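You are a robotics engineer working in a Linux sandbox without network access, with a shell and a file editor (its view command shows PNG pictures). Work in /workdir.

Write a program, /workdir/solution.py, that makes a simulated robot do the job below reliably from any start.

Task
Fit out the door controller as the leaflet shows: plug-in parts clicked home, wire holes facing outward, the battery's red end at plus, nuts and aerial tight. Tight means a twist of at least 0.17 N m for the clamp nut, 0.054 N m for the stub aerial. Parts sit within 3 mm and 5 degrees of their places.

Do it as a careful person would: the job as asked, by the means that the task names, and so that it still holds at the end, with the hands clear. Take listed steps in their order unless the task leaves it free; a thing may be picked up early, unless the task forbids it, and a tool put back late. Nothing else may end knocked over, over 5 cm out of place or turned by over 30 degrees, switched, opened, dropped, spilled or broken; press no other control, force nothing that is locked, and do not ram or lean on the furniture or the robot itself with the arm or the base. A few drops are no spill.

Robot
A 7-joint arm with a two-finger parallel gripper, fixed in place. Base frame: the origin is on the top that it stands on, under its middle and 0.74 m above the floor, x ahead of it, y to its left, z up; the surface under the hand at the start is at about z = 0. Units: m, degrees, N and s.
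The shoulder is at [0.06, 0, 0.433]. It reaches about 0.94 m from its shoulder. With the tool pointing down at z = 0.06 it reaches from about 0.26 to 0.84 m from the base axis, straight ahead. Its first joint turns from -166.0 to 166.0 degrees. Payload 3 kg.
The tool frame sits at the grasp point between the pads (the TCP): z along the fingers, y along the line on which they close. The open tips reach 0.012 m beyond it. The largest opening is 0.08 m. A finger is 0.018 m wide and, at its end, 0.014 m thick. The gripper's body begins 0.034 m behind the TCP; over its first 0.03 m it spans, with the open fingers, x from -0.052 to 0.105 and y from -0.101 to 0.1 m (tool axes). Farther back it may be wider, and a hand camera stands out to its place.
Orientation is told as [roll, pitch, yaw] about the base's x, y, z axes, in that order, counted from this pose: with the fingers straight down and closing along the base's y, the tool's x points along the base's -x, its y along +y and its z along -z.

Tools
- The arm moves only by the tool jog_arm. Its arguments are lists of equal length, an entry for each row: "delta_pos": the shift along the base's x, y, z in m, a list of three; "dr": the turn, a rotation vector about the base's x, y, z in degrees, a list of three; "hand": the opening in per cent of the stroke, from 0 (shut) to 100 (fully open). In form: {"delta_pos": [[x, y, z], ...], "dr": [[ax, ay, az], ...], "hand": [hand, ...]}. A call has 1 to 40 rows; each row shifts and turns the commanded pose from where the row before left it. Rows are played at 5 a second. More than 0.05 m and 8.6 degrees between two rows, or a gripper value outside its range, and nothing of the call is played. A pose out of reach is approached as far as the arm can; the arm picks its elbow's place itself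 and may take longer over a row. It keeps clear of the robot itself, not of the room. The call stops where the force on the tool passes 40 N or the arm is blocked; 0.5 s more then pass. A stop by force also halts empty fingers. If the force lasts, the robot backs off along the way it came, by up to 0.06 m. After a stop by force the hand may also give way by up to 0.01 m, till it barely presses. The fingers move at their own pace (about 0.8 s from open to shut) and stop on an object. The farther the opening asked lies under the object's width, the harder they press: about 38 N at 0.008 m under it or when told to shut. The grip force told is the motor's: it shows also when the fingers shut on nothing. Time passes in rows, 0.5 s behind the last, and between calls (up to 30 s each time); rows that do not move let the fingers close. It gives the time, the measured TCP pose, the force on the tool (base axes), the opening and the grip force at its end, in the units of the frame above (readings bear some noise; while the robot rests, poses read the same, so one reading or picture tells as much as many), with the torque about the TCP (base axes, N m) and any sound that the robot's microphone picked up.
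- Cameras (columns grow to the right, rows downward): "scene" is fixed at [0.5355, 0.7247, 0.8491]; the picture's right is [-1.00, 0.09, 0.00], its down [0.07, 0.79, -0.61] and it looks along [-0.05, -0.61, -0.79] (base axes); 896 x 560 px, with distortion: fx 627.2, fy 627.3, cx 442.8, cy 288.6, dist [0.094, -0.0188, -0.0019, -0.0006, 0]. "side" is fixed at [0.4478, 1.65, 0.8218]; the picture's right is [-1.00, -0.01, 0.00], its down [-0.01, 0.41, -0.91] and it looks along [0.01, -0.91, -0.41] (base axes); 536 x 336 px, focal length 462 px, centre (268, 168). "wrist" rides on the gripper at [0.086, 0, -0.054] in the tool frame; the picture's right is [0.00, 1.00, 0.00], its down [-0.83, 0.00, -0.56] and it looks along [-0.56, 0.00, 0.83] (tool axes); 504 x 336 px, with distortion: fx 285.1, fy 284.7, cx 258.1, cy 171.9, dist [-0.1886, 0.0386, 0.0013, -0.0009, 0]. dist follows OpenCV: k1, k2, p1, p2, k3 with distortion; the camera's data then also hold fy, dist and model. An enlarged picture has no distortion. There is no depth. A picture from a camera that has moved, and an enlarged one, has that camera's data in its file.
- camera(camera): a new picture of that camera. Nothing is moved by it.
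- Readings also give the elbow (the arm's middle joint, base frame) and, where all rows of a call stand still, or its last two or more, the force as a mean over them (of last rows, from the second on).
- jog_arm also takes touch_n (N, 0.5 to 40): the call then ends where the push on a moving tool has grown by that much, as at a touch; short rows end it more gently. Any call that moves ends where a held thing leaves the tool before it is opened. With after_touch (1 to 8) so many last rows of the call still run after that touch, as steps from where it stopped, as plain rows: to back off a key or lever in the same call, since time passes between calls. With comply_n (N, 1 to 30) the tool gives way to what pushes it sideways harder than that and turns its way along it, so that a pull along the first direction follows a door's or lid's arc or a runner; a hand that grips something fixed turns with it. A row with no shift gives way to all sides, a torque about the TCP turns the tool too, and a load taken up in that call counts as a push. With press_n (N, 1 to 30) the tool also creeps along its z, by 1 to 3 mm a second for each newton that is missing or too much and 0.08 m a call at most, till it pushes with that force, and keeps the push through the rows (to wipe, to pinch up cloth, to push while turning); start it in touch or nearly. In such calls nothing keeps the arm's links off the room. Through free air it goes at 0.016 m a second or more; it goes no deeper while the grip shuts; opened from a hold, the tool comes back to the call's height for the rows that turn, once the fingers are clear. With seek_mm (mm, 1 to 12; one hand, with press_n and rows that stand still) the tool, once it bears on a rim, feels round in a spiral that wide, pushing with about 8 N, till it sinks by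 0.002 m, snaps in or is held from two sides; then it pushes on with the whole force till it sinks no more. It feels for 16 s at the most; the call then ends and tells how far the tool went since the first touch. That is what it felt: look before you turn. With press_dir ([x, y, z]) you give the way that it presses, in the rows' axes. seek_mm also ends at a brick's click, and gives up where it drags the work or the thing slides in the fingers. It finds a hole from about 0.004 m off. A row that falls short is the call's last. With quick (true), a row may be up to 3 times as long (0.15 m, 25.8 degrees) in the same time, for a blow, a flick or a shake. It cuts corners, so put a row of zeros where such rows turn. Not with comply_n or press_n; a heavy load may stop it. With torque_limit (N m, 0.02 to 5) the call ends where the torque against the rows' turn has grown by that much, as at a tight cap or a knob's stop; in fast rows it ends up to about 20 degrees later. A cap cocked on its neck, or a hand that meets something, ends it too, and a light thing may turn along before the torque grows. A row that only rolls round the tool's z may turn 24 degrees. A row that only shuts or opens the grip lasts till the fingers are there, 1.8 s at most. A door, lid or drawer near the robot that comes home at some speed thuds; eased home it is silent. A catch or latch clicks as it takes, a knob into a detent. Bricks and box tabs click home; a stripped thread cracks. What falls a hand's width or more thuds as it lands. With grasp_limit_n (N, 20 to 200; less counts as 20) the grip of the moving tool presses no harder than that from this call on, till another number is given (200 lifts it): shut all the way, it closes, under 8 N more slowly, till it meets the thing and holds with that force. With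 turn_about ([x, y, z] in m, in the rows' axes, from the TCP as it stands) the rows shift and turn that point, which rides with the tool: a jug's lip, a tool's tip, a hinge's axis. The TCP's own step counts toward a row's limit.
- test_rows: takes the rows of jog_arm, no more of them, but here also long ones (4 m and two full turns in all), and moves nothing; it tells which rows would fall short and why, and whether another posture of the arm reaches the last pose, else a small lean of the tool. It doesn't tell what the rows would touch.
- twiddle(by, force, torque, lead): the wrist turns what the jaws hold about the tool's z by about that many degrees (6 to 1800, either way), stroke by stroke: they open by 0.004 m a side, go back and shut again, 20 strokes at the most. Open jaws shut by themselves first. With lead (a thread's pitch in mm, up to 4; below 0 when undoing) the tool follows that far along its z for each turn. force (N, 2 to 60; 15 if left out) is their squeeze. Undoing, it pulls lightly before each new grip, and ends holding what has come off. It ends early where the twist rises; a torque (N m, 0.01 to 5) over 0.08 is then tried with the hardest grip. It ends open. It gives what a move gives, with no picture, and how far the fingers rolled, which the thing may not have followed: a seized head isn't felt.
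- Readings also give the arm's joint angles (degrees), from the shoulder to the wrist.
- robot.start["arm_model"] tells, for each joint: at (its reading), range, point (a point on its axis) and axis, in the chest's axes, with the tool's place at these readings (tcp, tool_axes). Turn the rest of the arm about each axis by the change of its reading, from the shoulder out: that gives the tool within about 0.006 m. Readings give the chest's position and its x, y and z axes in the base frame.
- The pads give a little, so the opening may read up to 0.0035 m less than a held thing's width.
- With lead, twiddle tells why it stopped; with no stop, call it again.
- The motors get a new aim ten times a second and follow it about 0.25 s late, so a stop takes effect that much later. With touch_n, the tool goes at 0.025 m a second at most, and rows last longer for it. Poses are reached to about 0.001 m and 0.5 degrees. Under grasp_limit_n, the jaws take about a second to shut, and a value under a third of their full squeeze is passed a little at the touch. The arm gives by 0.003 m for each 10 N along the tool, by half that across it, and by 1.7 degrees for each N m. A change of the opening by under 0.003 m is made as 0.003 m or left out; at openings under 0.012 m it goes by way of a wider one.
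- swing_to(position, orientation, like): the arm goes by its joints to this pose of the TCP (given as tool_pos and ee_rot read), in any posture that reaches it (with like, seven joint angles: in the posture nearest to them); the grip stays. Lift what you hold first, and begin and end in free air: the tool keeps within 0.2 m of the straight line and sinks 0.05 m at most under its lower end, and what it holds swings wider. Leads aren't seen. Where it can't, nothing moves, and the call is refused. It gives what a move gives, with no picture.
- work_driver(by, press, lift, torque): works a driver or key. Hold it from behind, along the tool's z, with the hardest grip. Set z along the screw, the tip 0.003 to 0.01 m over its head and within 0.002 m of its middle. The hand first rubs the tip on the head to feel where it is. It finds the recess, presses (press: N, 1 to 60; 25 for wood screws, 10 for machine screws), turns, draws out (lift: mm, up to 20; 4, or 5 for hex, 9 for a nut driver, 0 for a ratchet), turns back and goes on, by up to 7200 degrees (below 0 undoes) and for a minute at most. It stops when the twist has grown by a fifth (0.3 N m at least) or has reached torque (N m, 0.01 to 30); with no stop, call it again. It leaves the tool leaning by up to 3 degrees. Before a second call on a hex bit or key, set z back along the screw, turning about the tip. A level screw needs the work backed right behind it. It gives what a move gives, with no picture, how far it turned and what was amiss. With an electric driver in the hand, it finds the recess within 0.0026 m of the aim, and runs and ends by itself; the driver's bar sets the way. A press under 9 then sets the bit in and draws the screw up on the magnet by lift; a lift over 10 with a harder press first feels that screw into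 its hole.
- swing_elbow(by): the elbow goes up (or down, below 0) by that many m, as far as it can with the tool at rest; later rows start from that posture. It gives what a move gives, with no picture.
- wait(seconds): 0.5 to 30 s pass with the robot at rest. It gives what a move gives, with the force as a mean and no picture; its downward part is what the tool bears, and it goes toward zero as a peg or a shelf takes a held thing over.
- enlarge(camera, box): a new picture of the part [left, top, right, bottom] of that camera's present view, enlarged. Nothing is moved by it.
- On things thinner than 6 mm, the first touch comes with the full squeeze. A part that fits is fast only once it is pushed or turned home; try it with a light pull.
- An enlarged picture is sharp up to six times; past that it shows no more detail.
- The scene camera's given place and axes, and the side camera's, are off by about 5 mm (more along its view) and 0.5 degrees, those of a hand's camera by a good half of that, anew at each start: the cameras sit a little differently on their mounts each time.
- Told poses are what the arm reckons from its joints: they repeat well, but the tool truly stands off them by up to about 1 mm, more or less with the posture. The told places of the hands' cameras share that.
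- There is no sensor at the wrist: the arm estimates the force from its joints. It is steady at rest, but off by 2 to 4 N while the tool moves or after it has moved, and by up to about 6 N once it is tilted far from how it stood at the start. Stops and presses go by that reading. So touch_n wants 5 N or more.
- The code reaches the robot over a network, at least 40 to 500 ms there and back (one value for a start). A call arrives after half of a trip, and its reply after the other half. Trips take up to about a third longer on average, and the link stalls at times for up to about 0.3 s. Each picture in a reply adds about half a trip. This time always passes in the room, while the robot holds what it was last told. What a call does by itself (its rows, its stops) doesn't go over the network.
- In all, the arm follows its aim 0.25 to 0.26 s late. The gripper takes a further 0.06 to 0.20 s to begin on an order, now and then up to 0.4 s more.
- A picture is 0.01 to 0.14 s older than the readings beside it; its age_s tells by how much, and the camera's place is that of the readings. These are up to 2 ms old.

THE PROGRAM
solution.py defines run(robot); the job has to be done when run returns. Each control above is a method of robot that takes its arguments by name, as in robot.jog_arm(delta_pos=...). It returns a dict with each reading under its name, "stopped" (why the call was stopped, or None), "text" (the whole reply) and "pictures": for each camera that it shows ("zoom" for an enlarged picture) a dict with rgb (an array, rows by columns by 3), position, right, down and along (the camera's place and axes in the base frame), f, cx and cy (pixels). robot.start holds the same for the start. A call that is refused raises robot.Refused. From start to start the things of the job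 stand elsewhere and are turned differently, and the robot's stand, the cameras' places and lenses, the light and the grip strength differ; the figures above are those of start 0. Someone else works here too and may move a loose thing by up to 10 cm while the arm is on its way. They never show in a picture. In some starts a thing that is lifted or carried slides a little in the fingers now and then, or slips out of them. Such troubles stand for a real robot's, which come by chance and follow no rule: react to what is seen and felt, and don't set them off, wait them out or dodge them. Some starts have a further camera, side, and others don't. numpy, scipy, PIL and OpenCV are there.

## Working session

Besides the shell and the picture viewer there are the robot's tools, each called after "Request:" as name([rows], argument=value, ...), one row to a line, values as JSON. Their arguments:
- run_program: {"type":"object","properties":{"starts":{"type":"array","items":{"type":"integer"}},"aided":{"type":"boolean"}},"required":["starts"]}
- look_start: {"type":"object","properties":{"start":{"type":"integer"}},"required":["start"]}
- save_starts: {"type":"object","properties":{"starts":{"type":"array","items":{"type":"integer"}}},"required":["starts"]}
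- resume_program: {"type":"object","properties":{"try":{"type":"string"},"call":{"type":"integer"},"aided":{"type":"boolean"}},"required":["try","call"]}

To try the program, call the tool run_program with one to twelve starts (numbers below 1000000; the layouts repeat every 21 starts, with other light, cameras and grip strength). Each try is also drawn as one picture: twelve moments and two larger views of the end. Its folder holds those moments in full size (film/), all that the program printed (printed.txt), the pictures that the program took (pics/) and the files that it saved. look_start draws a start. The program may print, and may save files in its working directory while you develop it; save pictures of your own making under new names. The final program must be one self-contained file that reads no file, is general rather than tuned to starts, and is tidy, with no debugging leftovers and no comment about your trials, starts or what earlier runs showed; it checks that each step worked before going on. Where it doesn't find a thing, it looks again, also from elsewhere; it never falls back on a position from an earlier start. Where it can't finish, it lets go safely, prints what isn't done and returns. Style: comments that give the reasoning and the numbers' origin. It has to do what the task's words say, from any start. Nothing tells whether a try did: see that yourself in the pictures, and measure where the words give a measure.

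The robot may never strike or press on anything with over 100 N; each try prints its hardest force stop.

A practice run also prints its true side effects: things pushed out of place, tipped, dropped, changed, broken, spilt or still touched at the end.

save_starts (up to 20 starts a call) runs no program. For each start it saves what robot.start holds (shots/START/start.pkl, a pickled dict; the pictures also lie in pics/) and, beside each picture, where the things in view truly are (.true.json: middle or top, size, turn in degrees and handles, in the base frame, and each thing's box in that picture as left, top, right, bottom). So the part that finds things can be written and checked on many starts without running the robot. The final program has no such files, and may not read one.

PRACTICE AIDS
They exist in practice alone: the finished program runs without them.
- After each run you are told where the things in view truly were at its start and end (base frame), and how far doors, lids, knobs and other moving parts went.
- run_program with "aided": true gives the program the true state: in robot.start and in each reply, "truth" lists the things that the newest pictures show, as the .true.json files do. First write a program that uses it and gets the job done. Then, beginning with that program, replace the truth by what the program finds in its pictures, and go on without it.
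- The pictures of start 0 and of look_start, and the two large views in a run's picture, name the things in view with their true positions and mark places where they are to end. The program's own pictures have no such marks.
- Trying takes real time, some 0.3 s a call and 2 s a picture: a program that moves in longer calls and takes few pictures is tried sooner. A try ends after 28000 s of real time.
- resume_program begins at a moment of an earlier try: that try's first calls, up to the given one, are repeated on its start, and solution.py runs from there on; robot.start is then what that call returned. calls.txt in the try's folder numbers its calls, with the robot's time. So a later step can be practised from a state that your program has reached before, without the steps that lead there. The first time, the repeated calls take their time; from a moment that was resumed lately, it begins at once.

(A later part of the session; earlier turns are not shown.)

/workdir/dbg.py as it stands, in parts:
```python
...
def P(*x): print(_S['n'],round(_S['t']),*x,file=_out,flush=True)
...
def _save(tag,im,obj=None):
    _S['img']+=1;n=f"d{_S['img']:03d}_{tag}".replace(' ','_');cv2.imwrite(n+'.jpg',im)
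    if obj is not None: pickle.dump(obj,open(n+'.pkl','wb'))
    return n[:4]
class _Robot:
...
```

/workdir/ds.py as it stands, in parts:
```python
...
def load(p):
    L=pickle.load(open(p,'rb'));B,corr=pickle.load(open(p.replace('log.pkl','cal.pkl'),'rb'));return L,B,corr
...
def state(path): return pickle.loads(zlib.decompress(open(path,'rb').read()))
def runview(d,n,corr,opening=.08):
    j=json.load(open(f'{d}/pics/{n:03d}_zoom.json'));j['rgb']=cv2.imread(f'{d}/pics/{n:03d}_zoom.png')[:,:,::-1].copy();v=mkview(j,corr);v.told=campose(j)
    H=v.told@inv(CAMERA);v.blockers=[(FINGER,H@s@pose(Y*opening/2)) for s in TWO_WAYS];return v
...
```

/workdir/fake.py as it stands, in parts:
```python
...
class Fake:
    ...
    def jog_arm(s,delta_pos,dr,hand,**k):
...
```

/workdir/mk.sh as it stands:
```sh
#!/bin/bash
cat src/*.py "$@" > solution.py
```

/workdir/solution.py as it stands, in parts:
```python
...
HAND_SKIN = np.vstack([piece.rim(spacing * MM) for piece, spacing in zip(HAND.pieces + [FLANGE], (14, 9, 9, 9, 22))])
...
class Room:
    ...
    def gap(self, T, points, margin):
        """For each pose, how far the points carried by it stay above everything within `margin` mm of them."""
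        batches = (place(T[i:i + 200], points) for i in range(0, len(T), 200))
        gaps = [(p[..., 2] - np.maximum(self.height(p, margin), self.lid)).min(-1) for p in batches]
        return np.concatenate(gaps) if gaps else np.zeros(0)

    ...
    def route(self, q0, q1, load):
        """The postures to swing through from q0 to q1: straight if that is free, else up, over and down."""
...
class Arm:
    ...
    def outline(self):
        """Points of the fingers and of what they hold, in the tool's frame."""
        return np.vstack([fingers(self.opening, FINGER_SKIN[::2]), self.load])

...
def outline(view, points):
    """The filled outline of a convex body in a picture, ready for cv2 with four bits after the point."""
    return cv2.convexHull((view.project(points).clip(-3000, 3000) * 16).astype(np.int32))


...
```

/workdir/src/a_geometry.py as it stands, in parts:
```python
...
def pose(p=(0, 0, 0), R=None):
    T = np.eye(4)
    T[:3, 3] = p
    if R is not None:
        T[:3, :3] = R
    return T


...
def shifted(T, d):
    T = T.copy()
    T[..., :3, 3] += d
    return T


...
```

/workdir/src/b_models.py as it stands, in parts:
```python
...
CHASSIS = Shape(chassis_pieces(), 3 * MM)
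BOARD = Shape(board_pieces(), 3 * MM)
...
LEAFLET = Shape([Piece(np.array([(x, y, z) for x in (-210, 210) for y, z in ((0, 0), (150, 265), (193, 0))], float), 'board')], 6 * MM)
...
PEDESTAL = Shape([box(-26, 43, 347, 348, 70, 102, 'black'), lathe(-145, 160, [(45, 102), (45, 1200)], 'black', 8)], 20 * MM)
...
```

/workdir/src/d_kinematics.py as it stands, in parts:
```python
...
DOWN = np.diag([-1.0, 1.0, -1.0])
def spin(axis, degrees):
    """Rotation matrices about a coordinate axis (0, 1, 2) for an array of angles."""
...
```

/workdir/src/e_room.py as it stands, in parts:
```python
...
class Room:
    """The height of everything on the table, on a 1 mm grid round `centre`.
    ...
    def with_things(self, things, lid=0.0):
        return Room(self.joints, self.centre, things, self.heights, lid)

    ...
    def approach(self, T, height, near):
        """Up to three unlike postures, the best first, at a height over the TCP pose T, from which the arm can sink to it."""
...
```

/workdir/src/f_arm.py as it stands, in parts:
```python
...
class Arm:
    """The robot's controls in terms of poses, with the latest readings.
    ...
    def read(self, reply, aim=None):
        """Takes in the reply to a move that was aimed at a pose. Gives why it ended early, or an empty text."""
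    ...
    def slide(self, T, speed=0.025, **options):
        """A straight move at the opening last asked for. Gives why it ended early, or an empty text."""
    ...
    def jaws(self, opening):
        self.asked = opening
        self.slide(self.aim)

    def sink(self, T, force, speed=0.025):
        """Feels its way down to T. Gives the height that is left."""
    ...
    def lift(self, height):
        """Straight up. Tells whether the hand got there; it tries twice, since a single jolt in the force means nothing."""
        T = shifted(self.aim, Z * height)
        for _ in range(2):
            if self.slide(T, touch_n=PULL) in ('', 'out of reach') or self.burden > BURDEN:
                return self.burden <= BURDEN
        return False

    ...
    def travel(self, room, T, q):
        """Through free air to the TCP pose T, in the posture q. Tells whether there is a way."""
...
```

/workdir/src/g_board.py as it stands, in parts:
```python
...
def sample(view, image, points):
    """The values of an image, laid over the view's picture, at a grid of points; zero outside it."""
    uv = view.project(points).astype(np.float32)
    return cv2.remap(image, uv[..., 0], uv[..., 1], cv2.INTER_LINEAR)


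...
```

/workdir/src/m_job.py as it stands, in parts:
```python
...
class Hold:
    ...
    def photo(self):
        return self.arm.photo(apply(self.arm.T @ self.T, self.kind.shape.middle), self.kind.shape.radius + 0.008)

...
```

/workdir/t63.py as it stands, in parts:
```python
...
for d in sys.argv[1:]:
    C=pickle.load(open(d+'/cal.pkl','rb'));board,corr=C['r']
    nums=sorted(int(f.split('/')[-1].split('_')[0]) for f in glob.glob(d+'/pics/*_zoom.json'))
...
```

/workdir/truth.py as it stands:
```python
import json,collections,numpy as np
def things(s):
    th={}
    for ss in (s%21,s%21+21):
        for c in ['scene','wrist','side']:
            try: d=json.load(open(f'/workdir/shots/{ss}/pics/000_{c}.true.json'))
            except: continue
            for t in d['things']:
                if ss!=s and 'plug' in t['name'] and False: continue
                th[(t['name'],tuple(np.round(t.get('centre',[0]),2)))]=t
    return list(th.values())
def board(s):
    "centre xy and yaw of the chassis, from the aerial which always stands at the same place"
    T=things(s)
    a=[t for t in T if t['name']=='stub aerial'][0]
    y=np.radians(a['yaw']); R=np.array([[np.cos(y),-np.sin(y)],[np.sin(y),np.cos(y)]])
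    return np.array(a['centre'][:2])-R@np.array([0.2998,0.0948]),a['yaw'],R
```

View /workdir/v/m1.png

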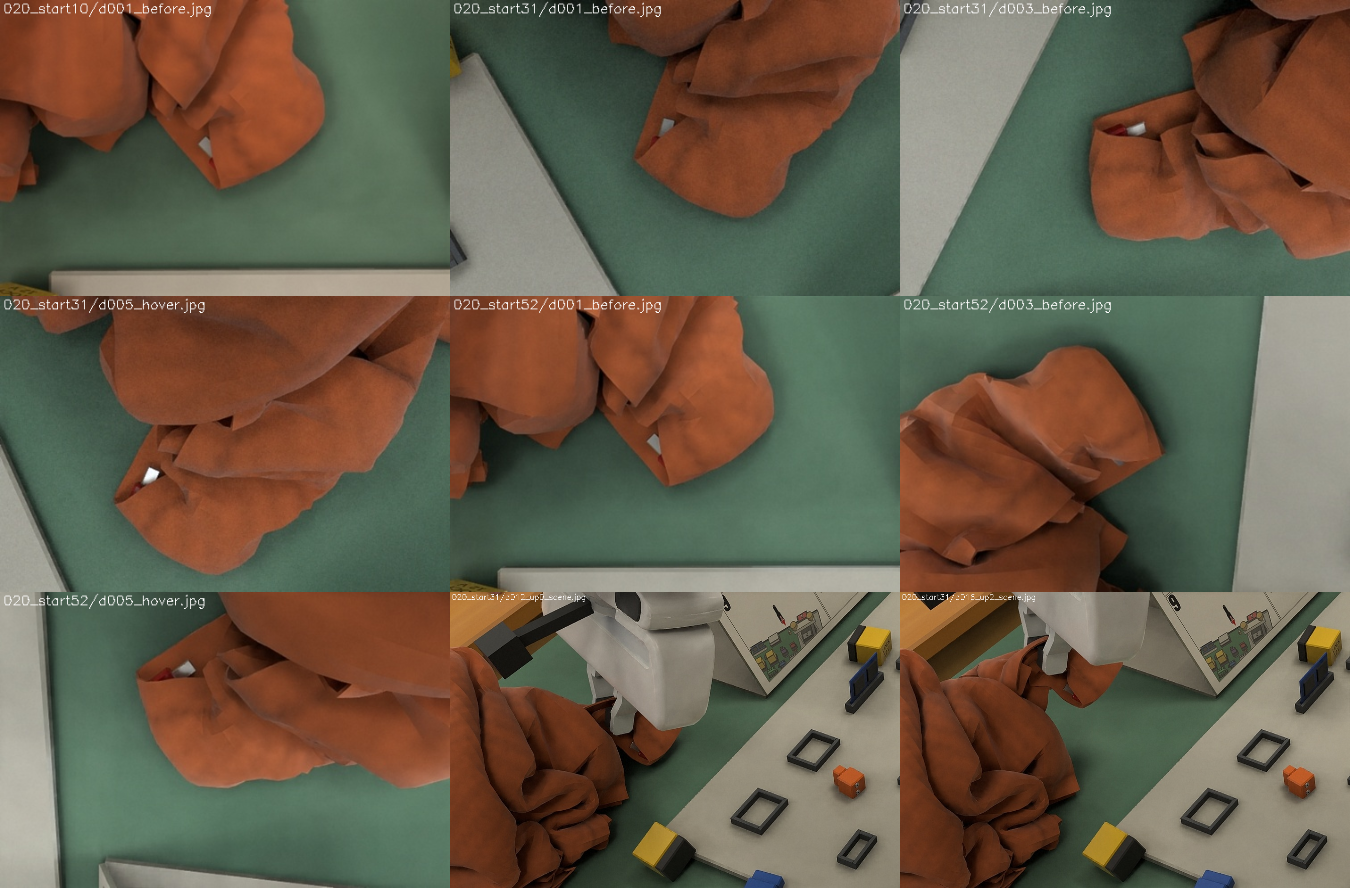

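View /workdir/v/m2.png

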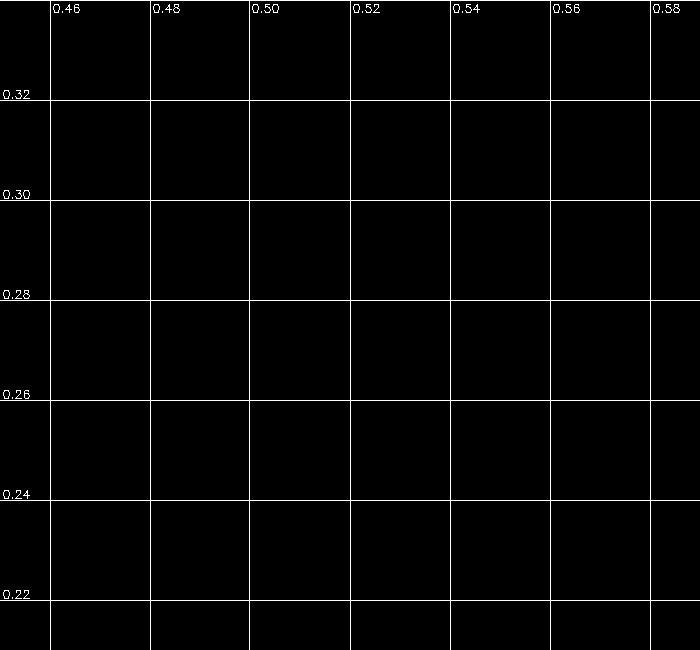

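```bash
cd /workdir && cat > t66.py <<'EOF'
from ds import *
import sys
ims=[]
for d,n in eval(sys.argv[1]):
    board,corr=pickle.load(open(d+'/cal.pkl','rb'))['r'];v=runview(d,n,corr)
    xs,ys=np.meshgrid(np.arange(600)*.00025+.44,.35-np.arange(600)*.00025);im=sample(v,v.rgb,np.stack([xs,ys,0*xs+.01],-1))[:,:,::-1].copy()
    for x in np.arange(.46,.59,.02):
        u=int((x-.44)/.00025);im[::4,u]=255;cv2.putText(im,f'{x:.2f}',(u+2,12),0,.4,(255,255,255))
    for y in np.arange(.22,.35,.02):
        u=int((.35-y)/.00025);im[u,::4]=255;cv2.putText(im,f'{y:.2f}',(2,u-2),0,.4,(255,255,255))
    ims.append(im)
cv2.imwrite('/workdir/v/m2.png',np.hstack(ims))
EOF
ls runs/021_start52/pics/*zoom.json | tail -22 | xargs -n1 python3 -c "
import json,sys;j=json.load(open(sys.argv[1]));print(sys.argv[1][-14:],[round(x,2) for x in j['position']],round(j['f']))"; python3 t66.py "[('runs/020_start52',119),('runs/020_start52',152)]"
```

```text
/392_zoom.json [0.26, -0.37, 0.22] 1082
/394_zoom.json [0.26, -0.4, 0.22] 1093
/397_zoom.json [0.36, -0.26, 0.19] 1094
/402_zoom.json [0.62, 0.24, 0.21] 1093
/405_zoom.json [0.77, 0.3, 0.19] 1094
/407_zoom.json [0.75, 0.25, 0.22] 1244
/409_zoom.json [0.48, 0.59, 0.16] 1094
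/411_zoom.json [0.35, 0.51, 0.16] 1094
/413_zoom.json [0.48, 0.44, 0.22] 1094
/415_zoom.json [0.62, 0.22, 0.21] 1095
/419_zoom.json [0.45, 0.2, 0.19] 1094
/434_zoom.json [0.39, 0.34, 0.35] 407
/435_zoom.json [0.39, 0.34, 0.35] 413
/436_zoom.json [0.39, 0.34, 0.35] 408
/437_zoom.json [0.39, 0.34, 0.35] 415
/439_zoom.json [0.39, 0.34, 0.19] 945
/441_zoom.json [0.43, 0.18, 0.19] 944
/443_zoom.json [0.5, 0.2, 0.19] 1094
/446_zoom.json [0.55, 0.36, 0.19] 1081
/448_zoom.json [0.44, 0.54, 0.19] 1094
/451_zoom.json [0.63, 0.52, 0.26] 1376
/456_zoom.json [0.42, -0.12, 0.36] 351
```

View /workdir/v/m2.png

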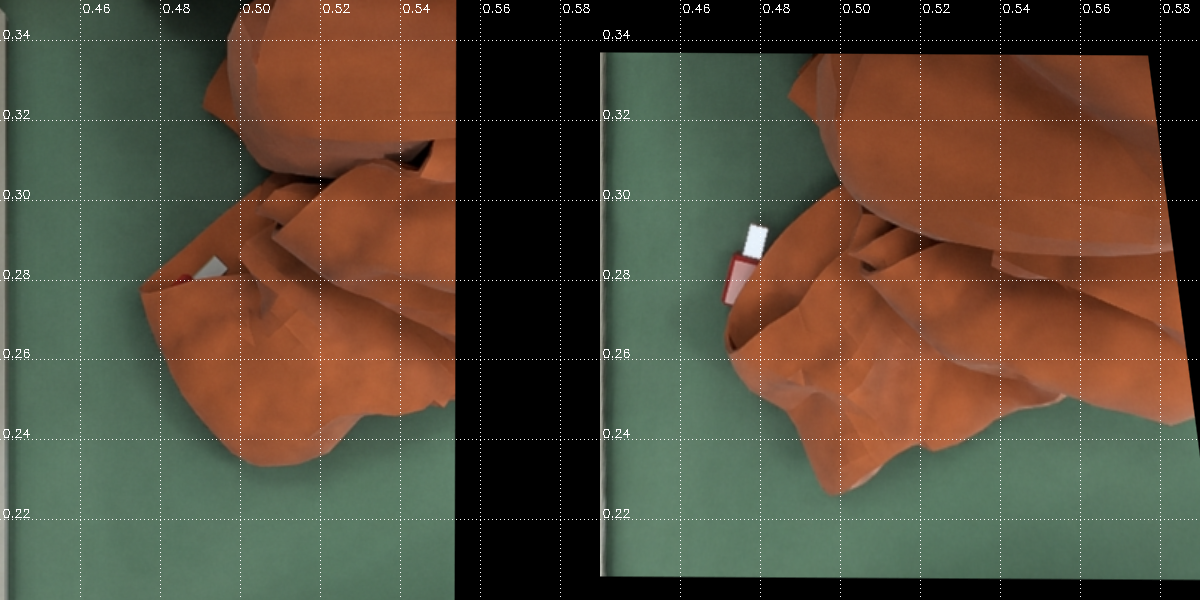

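```bash
cd /workdir && python3 - <<'EOF'
from ds import *
S=state('runs/021_start52/stock.pkz')
open('x_cloth2.py','w').write(f'''
_B,_L=np.array({S['board'].round(5).tolist()}),np.array({S['leaflet'].round(5).tolist()})
_V=[((0.506,0.246),-80),((0.512,0.249),-70),((0.500,0.246),-80),((0.522,0.257),-70),((0.506,0.246),-65),((0.517,0.253),-80)]
'''+'''
def run(robot):
    r=_Robot(robot);arm=Arm(r);_S['kind']='red fuse';x=robot.start['tool_pos']
    k=int(np.argmin(np.linalg.norm(np.array(_XS)-x,axis=1)));site,yaw=_V[k];P('variant',k,site,yaw)
    room=Room(arm.joints,_B[:3,3],[(BOARD,_B),(CHASSIS,_B),(LEAFLET,_L),(PEDESTAL,pose())],lid=.15)
    T=pose((*site,.016),spin(2,yaw)@DOWN);arm.jaws(.04)
    def look(tag):
        v=arm.photo(np.array([.49,.275,.005]),.06);_save(tag,v.rgb[:,:,::-1]);P(tag)
    q=room.with_things(()).approach(T,.18,arm.q)[0];P(arm.travel(room,shifted(T,Z*.18),q))
    arm.slide(shifted(T,Z*.05),.08);arm.sink(T,6);arm.jaws(0);look('shut')
    arm.lift(.04);look('up4');arm.lift(.04);look('up8')
    rows=[[0,0,.02],[0,0,-.02]]*4
    arm.read(r.jog_arm(delta_pos=rows,dr=[[0,0,0]]*8,hand=[0]*8),arm.aim);look('shaken')
    arm.slide(shifted(arm.aim,np.array([.03,-.026,0])),.04,touch_n=15);arm.sink(shifted(arm.aim,Z*(.031-arm.aim[2,3])),6);arm.jaws(.04);arm.slide(shifted(arm.aim,Z*.12),.08);look('after')
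''')
EOF
echo ok
```

```text
ok
```

Request:
save_starts(starts=[73,94,115])

```text
shots/73: start.pkl, pics/000_scene.true.json, pics/000_wrist.true.json, pics/000_side.true.json
shots/94: start.pkl, pics/000_scene.true.json, pics/000_wrist.true.json, pics/000_side.true.json
shots/115: start.pkl, pics/000_scene.true.json, pics/000_wrist.true.json, pics/000_side.true.json
```

```bash
cd /workdir && python3 - <<'EOF'
import pickle
xs=[pickle.load(open(f'/workdir/shots/{n}/start.pkl','rb'))['tool_pos'] for n in (10,31,52,73,94,115)]
print(xs)
open('/workdir/x_cloth2.py','a').write(f'_XS={xs}\n')
EOF
./mk.sh dbg.py x_cloth2.py && mkdir -p tmp/c2 && cd tmp/c2 && python3 - <<'EOF'
import pickle
exec(open('/workdir/solution.py').read())
for n,(site,yaw) in zip((10,31,52,73,94,115),_V):
    class R: start=pickle.load(open(f'/workdir/shots/{n}/start.pkl','rb'))
    arm=Arm(R);room=Room(arm.joints,_B[:3,3],[(BOARD,_B),(CHASSIS,_B),(LEAFLET,_L),(PEDESTAL,pose())],lid=.15)
    T=pose((*site,.016),spin(2,yaw)@DOWN);q=room.with_things(()).approach(T,.18,arm.q)[0]
    print(q.round(),room.route(arm.q,q,arm.outline()) is not None,room.with_things(()).gap(T[None],HAND_SKIN,5))
EOF
```

```text
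[[0.4188, -0.2834, 0.2718], [0.3029, 0.3841, 0.3367], [0.4285, -0.1484, 0.3539], [0.4758, -0.0947, 0.3], [0.4664, 0.1331, 0.2522], [0.4889, -0.0413, 0.297]]
[ 74.  25. -42. 134.  33.  31.  86.] True [0.04]
[ 61.  22. -30. 133.  22.  29.  83.] True [0.04]
[ 76.  24. -43. 135.  33.  31.  86.] True [0.04]
[ 71.  27. -40. 130.  32.  33.  77.] True [0.04]
[ 64.  22. -33. 135.  24.  29.  77.] True [0.04]
[ 73.  26. -41. 131.  33.  33.  86.] True [0.04]
```

Request:
run_program(starts=[10,31,52,73,94,115], aided=true)

```text
start 10: the program ran to its end; ended at 34 s after 18 calls; force stops 0; side effects: none; picture: runs/023_start10/film.png
truly, at the start (base frame, m): standby battery middle [0.255, -0.255, 0.036], turned -90.0 degrees; battery clamp middle [0.4, -0.13, 0.013], turned 83.0 degrees; orange terminal plug middle [0.332, 0.241, 0.016], turned 171.0 degrees; green terminal plug middle [0.193, 0.42, 0.008], turned 75.0 degrees; blue terminal plug middle [0.331, 0.357, 0.011], turned -174.0 degrees; grey terminal plug middle [0.194, 0.246, 0.016], turned -23.0 degrees; lock relay middle [0.417, 0.362, 0.015], turned 83.0 degrees; lock relay middle [0.405, 0.09, 0.019], turned -80.0 degrees; purple plug-in fuse middle [0.318, 0.419, 0.003], turned 55.0 degrees; speech card middle [0.379, 0.14, 0.024], turned -90.0 degrees; radio module middle [0.095, -0.288, 0.01], turned -57.0 degrees; clamp nut middle [0.299, -0.373, 0.016], turned 113.0 degrees; clamp nut middle [0.315, -0.443, 0.016], turned 85.0 degrees; stub aerial middle [0.38, -0.35, 0.041], turned -90.0 degrees; controller leaflet middle [0.558, -0.035, 0.133], turned -90.0 degrees; yellow duster middle [0.567, -0.472, 0.021], its own corners [[0.652, -0.428, 0.001], [0.613, -0.516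, 0.001], [0.617, -0.501, 0.003], [0.511, -0.382, 0.001]], 22% lying open
truly, at the end (base frame, m): standby battery middle [0.255, -0.255, 0.036], turned -90.0 degrees; battery clamp middle [0.4, -0.13, 0.013], turned 83.0 degrees; orange terminal plug middle [0.332, 0.241, 0.016], turned 171.0 degrees; green terminal plug middle [0.193, 0.42, 0.008], turned 75.0 degrees; blue terminal plug middle [0.331, 0.357, 0.011], turned -174.0 degrees; grey terminal plug middle [0.194, 0.246, 0.016], turned -23.0 degrees; lock relay middle [0.417, 0.362, 0.015], turned 83.0 degrees; lock relay middle [0.405, 0.09, 0.019], turned -80.0 degrees; purple plug-in fuse middle [0.318, 0.419, 0.003], turned 55.0 degrees; red plug-in fuse middle [0.48, 0.317, 0.003], turned -45.0 degrees; speech card middle [0.379, 0.14, 0.024], turned -90.0 degrees; radio module middle [0.095, -0.288, 0.01], turned -57.0 degrees; clamp nut middle [0.299, -0.373, 0.016], turned 113.0 degrees; clamp nut middle [0.315, -0.443, 0.016], turned 85.0 degrees; stub aerial middle [0.38, -0.35, 0.041], turned -90.0 degrees; orange t-shirt middle [0.567, 0.378, 0.043], its own corners (two of the hem, then the upper outer ends) [[0.473, 0.375, 0.004], [0.578, 0.402, 0.002], [0.523, 0.222, 0.022], [0.498, 0.442, 0.001]], the middle of its top edge [0.677, 0.35, 0.004], 12% lying open

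start 31: the program ran to its end; ended at 29 s after 17 calls; force stops 0; side effects: none; picture: runs/023_start31/film.png
truly, at the start (base frame, m): standby battery middle [0.255, -0.255, 0.036], turned -90.0 degrees; battery clamp middle [0.4, -0.13, 0.013], turned 83.0 degrees; orange terminal plug middle [0.332, 0.241, 0.016], turned 171.0 degrees; green terminal plug middle [0.193, 0.42, 0.008], turned 75.0 degrees; blue terminal plug middle [0.331, 0.357, 0.011], turned -174.0 degrees; grey terminal plug middle [0.194, 0.246, 0.016], turned -23.0 degrees; lock relay middle [0.417, 0.362, 0.015], turned 83.0 degrees; lock relay middle [0.405, 0.09, 0.019], turned -80.0 degrees; purple plug-in fuse middle [0.318, 0.419, 0.003], turned 55.0 degrees; red plug-in fuse middle [0.491, 0.275, 0.005], turned -45.0 degrees; speech card middle [0.379, 0.14, 0.024], turned -90.0 degrees; radio module middle [0.095, -0.288, 0.01], turned -57.0 degrees; clamp nut middle [0.299, -0.373, 0.016], turned 113.0 degrees; clamp nut middle [0.315, -0.443, 0.016], turned 85.0 degrees; stub aerial middle [0.38, -0.35, 0.041], turned -90.0 degrees; orange t-shirt middle [0.567, 0.383, 0.044], its own corners (two of the hem, then the upper outer ends) [[0.473, 0.375, 0.004], [0.577, 0.402, 0.002], [0.486, 0.253, 0.01], [0.498, 0.442, 0.001]], the middle of its top edge [0.677, 0.351, 0.004], 12% lying open
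truly, at the end (base frame, m): standby battery middle [0.255, -0.255, 0.036], turned -90.0 degrees; battery clamp middle [0.4, -0.13, 0.013], turned 83.0 degrees; orange terminal plug middle [0.332, 0.241, 0.016], turned 171.0 degrees; green terminal plug middle [0.193, 0.42, 0.008], turned 75.0 degrees; blue terminal plug middle [0.331, 0.357, 0.011], turned -174.0 degrees; grey terminal plug middle [0.194, 0.246, 0.016], turned -23.0 degrees; lock relay middle [0.417, 0.362, 0.015], turned 83.0 degrees; lock relay middle [0.405, 0.09, 0.019], turned -80.0 degrees; purple plug-in fuse middle [0.318, 0.419, 0.003], turned 55.0 degrees; red plug-in fuse middle [0.515, 0.236, 0.012], turned -5.0 degrees; speech card middle [0.379, 0.14, 0.024], turned -90.0 degrees; radio module middle [0.095, -0.288, 0.01], turned -57.0 degrees; clamp nut middle [0.299, -0.373, 0.016], turned 113.0 degrees; clamp nut middle [0.315, -0.443, 0.016], turned 85.0 degrees; stub aerial middle [0.38, -0.35, 0.041], turned -90.0 degrees; orange t-shirt middle [0.567, 0.377, 0.043], its own corners (two of the hem, then the upper outer ends) [[0.473, 0.375, 0.003], [0.578, 0.401, 0.002], [0.523, 0.215, 0.003], [0.498, 0.442, 0.001]], the middle of its top edge [0.677, 0.349, 0.004], 12% lying open

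start 52: the program ran to its end; ended at 36 s after 18 calls; force stops 0; side effects: none; picture: runs/023_start52/film.png
truly, at the start (base frame, m): standby battery middle [0.255, -0.255, 0.036], turned -90.0 degrees; battery clamp middle [0.4, -0.13, 0.013], turned 83.0 degrees; orange terminal plug middle [0.332, 0.241, 0.016], turned 171.0 degrees; green terminal plug middle [0.193, 0.42, 0.008], turned 75.0 degrees; blue terminal plug middle [0.331, 0.357, 0.011], turned -174.0 degrees; grey terminal plug middle [0.194, 0.246, 0.016], turned -23.0 degrees; lock relay middle [0.417, 0.362, 0.015], turned 83.0 degrees; lock relay middle [0.405, 0.09, 0.019], turned -80.0 degrees; purple plug-in fuse middle [0.318, 0.419, 0.003], turned 55.0 degrees; red plug-in fuse middle [0.491, 0.275, 0.005], turned -45.0 degrees; speech card middle [0.379, 0.14, 0.024], turned -90.0 degrees; radio module middle [0.095, -0.288, 0.01], turned -57.0 degrees; clamp nut middle [0.299, -0.373, 0.016], turned 113.0 degrees; clamp nut middle [0.315, -0.443, 0.016], turned 85.0 degrees; stub aerial middle [0.38, -0.35, 0.041], turned -90.0 degrees; controller leaflet middle [0.558, -0.035, 0.133], turned -90.0 degrees
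truly, at the end (base frame, m): standby battery middle [0.255, -0.255, 0.036], turned -90.0 degrees; battery clamp middle [0.4, -0.13, 0.013], turned 83.0 degrees; orange terminal plug middle [0.332, 0.241, 0.016], turned 171.0 degrees; green terminal plug middle [0.193, 0.42, 0.008], turned 75.0 degrees; blue terminal plug middle [0.331, 0.357, 0.011], turned -174.0 degrees; grey terminal plug middle [0.194, 0.246, 0.016], turned -23.0 degrees; lock relay middle [0.417, 0.362, 0.015], turned 83.0 degrees; lock relay middle [0.405, 0.09, 0.019], turned -80.0 degrees; purple plug-in fuse middle [0.318, 0.419, 0.003], turned 55.0 degrees; red plug-in fuse middle [0.477, 0.279, 0.003], turned -25.0 degrees; speech card middle [0.379, 0.14, 0.024], turned -90.0 degrees; radio module middle [0.095, -0.288, 0.01], turned -57.0 degrees; clamp nut middle [0.299, -0.373, 0.016], turned 113.0 degrees; clamp nut middle [0.315, -0.443, 0.016], turned 85.0 degrees; stub aerial middle [0.38, -0.35, 0.041], turned -90.0 degrees; orange t-shirt middle [0.567, 0.377, 0.043], its own corners (two of the hem, then the upper outer ends) [[0.473, 0.375, 0.004], [0.578, 0.402, 0.002], [0.514, 0.217, 0.023], [0.498, 0.442, 0.001]], the middle of its top edge [0.677, 0.35, 0.004], 12% lying open

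start 73: the program ran to its end; ended at 28 s after 18 calls; force stops 0; side effects: none; picture: runs/023_start73/film.png
truly, at the start (base frame, m): standby battery middle [0.255, -0.255, 0.036], turned -90.0 degrees; battery clamp middle [0.4, -0.13, 0.013], turned 83.0 degrees; orange terminal plug middle [0.332, 0.241, 0.016], turned 171.0 degrees; green terminal plug middle [0.193, 0.42, 0.008], turned 75.0 degrees; blue terminal plug middle [0.331, 0.357, 0.011], turned -174.0 degrees; grey terminal plug middle [0.194, 0.246, 0.016], turned -23.0 degrees; lock relay middle [0.417, 0.362, 0.015], turned 83.0 degrees; lock relay middle [0.405, 0.09, 0.019], turned -80.0 degrees; purple plug-in fuse middle [0.318, 0.419, 0.003], turned 55.0 degrees; red plug-in fuse middle [0.491, 0.275, 0.005], turned -45.0 degrees; speech card middle [0.379, 0.14, 0.024], turned -90.0 degrees; radio module middle [0.095, -0.288, 0.01], turned -57.0 degrees; clamp nut middle [0.299, -0.373, 0.016], turned 113.0 degrees; clamp nut middle [0.315, -0.443, 0.016], turned 85.0 degrees; stub aerial middle [0.38, -0.35, 0.041], turned -90.0 degrees; controller leaflet middle [0.558, -0.035, 0.133], turned -90.0 degrees
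truly, at the end (base frame, m): standby battery middle [0.255, -0.255, 0.036], turned -90.0 degrees; battery clamp middle [0.4, -0.13, 0.013], turned 83.0 degrees; orange terminal plug middle [0.332, 0.241, 0.016], turned 171.0 degrees; green terminal plug middle [0.193, 0.42, 0.008], turned 75.0 degrees; blue terminal plug middle [0.331, 0.357, 0.011], turned -174.0 degrees; grey terminal plug middle [0.194, 0.246, 0.016], turned -23.0 degrees; lock relay middle [0.417, 0.362, 0.015], turned 83.0 degrees; lock relay middle [0.405, 0.09, 0.019], turned -80.0 degrees; purple plug-in fuse middle [0.318, 0.419, 0.003], turned 55.0 degrees; red plug-in fuse middle [0.519, 0.245, 0.011], turned -9.0 degrees; speech card middle [0.379, 0.14, 0.024], turned -90.0 degrees; radio module middle [0.095, -0.288, 0.01], turned -57.0 degrees; clamp nut middle [0.299, -0.373, 0.016], turned 113.0 degrees; clamp nut middle [0.315, -0.443, 0.016], turned 85.0 degrees; stub aerial middle [0.38, -0.35, 0.041], turned -90.0 degrees; orange t-shirt middle [0.567, 0.376, 0.042], its own corners (two of the hem, then the upper outer ends) [[0.473, 0.375, 0.003], [0.578, 0.401, 0.002], [0.524, 0.225, 0.001], [0.498, 0.442, 0.001]], the middle of its top edge [0.677, 0.349, 0.004], 12% lying open

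start 94: the program ran to its end; ended at 27 s after 18 calls; force stops 0; side effects: none; picture: runs/023_start94/film.png
truly, at the start (base frame, m): standby battery middle [0.255, -0.255, 0.036], turned -90.0 degrees; battery clamp middle [0.4, -0.13, 0.013], turned 83.0 degrees; orange terminal plug middle [0.332, 0.241, 0.016], turned 171.0 degrees; green terminal plug middle [0.193, 0.42, 0.008], turned 75.0 degrees; blue terminal plug middle [0.331, 0.357, 0.011], turned -174.0 degrees; grey terminal plug middle [0.194, 0.246, 0.016], turned -23.0 degrees; lock relay middle [0.417, 0.362, 0.015], turned 83.0 degrees; lock relay middle [0.405, 0.09, 0.019], turned -80.0 degrees; purple plug-in fuse middle [0.318, 0.419, 0.003], turned 55.0 degrees; speech card middle [0.379, 0.14, 0.024], turned -90.0 degrees; radio module middle [0.095, -0.288, 0.01], turned -57.0 degrees; clamp nut middle [0.299, -0.373, 0.016], turned 113.0 degrees; clamp nut middle [0.315, -0.443, 0.016], turned 85.0 degrees; stub aerial middle [0.38, -0.35, 0.041], turned -90.0 degrees; controller leaflet middle [0.558, -0.035, 0.133], turned -90.0 degrees; controller chassis middle [0.285, -0.05, 0.046], turned -90.0 degrees
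truly, at the end (base frame, m): standby battery middle [0.255, -0.255, 0.036], turned -90.0 degrees; battery clamp middle [0.4, -0.13, 0.013], turned 83.0 degrees; orange terminal plug middle [0.332, 0.241, 0.016], turned 171.0 degrees; green terminal plug middle [0.193, 0.42, 0.008], turned 75.0 degrees; blue terminal plug middle [0.331, 0.357, 0.011], turned -174.0 degrees; grey terminal plug middle [0.194, 0.246, 0.016], turned -23.0 degrees; lock relay middle [0.417, 0.362, 0.015], turned 83.0 degrees; lock relay middle [0.405, 0.09, 0.019], turned -80.0 degrees; purple plug-in fuse middle [0.318, 0.419, 0.003], turned 55.0 degrees; red plug-in fuse middle [0.498, 0.297, 0.003], turned -51.0 degrees; speech card middle [0.379, 0.14, 0.024], turned -90.0 degrees; radio module middle [0.095, -0.288, 0.01], turned -57.0 degrees; clamp nut middle [0.299, -0.373, 0.016], turned 113.0 degrees; clamp nut middle [0.315, -0.443, 0.016], turned 85.0 degrees; stub aerial middle [0.38, -0.35, 0.041], turned -90.0 degrees; orange t-shirt middle [0.568, 0.379, 0.043], its own corners (two of the hem, then the upper outer ends) [[0.473, 0.375, 0.004], [0.578, 0.402, 0.002], [0.525, 0.221, 0.021], [0.498, 0.442, 0.001]], the middle of its top edge [0.677, 0.35, 0.004], 12% lying open

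start 115: the program ran to its end; ended at 29 s after 18 calls; force stops 0; side effects: none; picture: runs/023_start115/film.png
truly, at the start (base frame, m): standby battery middle [0.255, -0.255, 0.036], turned -90.0 degrees; battery clamp middle [0.4, -0.13, 0.013], turned 83.0 degrees; orange terminal plug middle [0.332, 0.241, 0.016], turned 171.0 degrees; green terminal plug middle [0.193, 0.42, 0.008], turned 75.0 degrees; blue terminal plug middle [0.331, 0.357, 0.011], turned -174.0 degrees; grey terminal plug middle [0.194, 0.246, 0.016], turned -23.0 degrees; lock relay middle [0.417, 0.362, 0.015], turned 83.0 degrees; lock relay middle [0.405, 0.09, 0.019], turned -80.0 degrees; purple plug-in fuse middle [0.318, 0.419, 0.003], turned 55.0 degrees; red plug-in fuse middle [0.491, 0.275, 0.005], turned -45.0 degrees; speech card middle [0.379, 0.14, 0.024], turned -90.0 degrees; radio module middle [0.095, -0.288, 0.01], turned -57.0 degrees; clamp nut middle [0.299, -0.373, 0.016], turned 113.0 degrees; clamp nut middle [0.315, -0.443, 0.016], turned 85.0 degrees; stub aerial middle [0.38, -0.35, 0.041], turned -90.0 degrees; controller leaflet middle [0.558, -0.035, 0.133], turned -90.0 degrees
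truly, at the end (base frame, m): standby battery middle [0.255, -0.255, 0.036], turned -90.0 degrees; battery clamp middle [0.4, -0.13, 0.013], turned 83.0 degrees; orange terminal plug middle [0.332, 0.241, 0.016], turned 171.0 degrees; green terminal plug middle [0.193, 0.42, 0.008], turned 75.0 degrees; blue terminal plug middle [0.331, 0.357, 0.011], turned -174.0 degrees; grey terminal plug middle [0.194, 0.246, 0.016], turned -23.0 degrees; lock relay middle [0.417, 0.362, 0.015], turned 83.0 degrees; lock relay middle [0.405, 0.09, 0.019], turned -80.0 degrees; purple plug-in fuse middle [0.318, 0.419, 0.003], turned 55.0 degrees; red plug-in fuse middle [0.516, 0.243, 0.011], turned 17.0 degrees; speech card middle [0.379, 0.14, 0.024], turned -90.0 degrees; radio module middle [0.095, -0.288, 0.01], turned -57.0 degrees; clamp nut middle [0.299, -0.373, 0.016], turned 113.0 degrees; clamp nut middle [0.315, -0.443, 0.016], turned 85.0 degrees; stub aerial middle [0.38, -0.35, 0.041], turned -90.0 degrees; orange t-shirt middle [0.567, 0.378, 0.043], its own corners (two of the hem, then the upper outer ends) [[0.473, 0.375, 0.003], [0.578, 0.402, 0.002], [0.527, 0.22, 0.008], [0.498, 0.442, 0.001]], the middle of its top edge [0.677, 0.35, 0.004], 12% lying open
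```

```bash
cd /workdir; for n in 10 31 52 73 94 115; do grep -a variant runs/023_start$n/out.txt; cat runs/023_start$n/truth.txt | cut -d' ' -f1,5-; done; python3 - <<'EOF'
import glob,cv2,numpy as np
rows=[]
for n in (10,31,52,94):
    rows.append(np.hstack([cv2.resize(cv2.imread(f),(270,178)) for f in sorted(glob.glob(f'/workdir/runs/023_start{n}/d*.jpg'))]))
cv2.imwrite('/workdir/v/m1.png',np.vstack(rows))
EOF
```

```text
0 0 variant 0 (0.506, 0.246) -80
7 [0.49, 0.27, 0.007] 6.0 86 [0.002, 0.012]
9 [0.494, 0.272, 0.025] -32.0 32 [0.012, 0.039]
11 [0.48, 0.317, 0.003] -45.0 90 [0.0, 0.006]
13 [0.48, 0.317, 0.003] -45.0 90 [0.0, 0.006]
0 0 variant 1 (0.512, 0.249) -70
6 [0.491, 0.271, 0.01] 9.0 115 [0.0, 0.02]
8 [0.491, 0.271, 0.043] 9.0 109 [0.031, 0.055]
10 [0.49, 0.271, 0.083] 9.0 108 [0.071, 0.095]
12 [0.49, 0.27, 0.083] 9.0 107 [0.071, 0.095]
17 [0.515, 0.236, 0.012] -5.0 112 [0.0, 0.025]
0 0 variant 2 (0.5, 0.246) -80
7 [0.488, 0.273, 0.005] -9.0 90 [0.002, 0.009]
9 [0.477, 0.279, 0.01] -30.0 90 [0.0, 0.02]
11 [0.477, 0.279, 0.003] -25.0 90 [0.0, 0.006]
13 [0.477, 0.279, 0.003] -25.0 90 [0.0, 0.006]
18 [0.477, 0.279, 0.003] -25.0 90 [0.0, 0.006]
0 0 variant 3 (0.522, 0.257) -70
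7 [0.5, 0.277, 0.008] 4.0 108 [0.001, 0.014]
9 [0.5, 0.277, 0.035] -4.0 118 [0.022, 0.048]
11 [0.5, 0.276, 0.076] -2.0 118 [0.063, 0.089]
13 [0.5, 0.276, 0.075] -2.0 120 [0.062, 0.089]
18 [0.519, 0.245, 0.011] -9.0 121 [0.0, 0.022]
0 0 variant 4 (0.506, 0.246) -65
7 [0.488, 0.272, 0.006] -8.0 90 [0.002, 0.009]
9 [0.494, 0.274, 0.02] -38.0 31 [0.009, 0.031]
11 [0.498, 0.297, 0.003] -51.0 90 [0.0, 0.006]
13 [0.498, 0.297, 0.003] -51.0 90 [0.0, 0.006]
18 [0.498, 0.297, 0.003] -51.0 90 [0.0, 0.006]
0 0 variant 5 (0.517, 0.253) -80
7 [0.498, 0.275, 0.01] 10.0 122 [0.0, 0.02]
9 [0.497, 0.274, 0.038] 12.0 111 [0.026, 0.051]
11 [0.497, 0.273, 0.078] 17.0 110 [0.066, 0.091]
13 [0.496, 0.272, 0.077] 20.0 109 [0.065, 0.09]
18 [0.516, 0.243, 0.011] 17.0 108 [0.0, 0.022]
```

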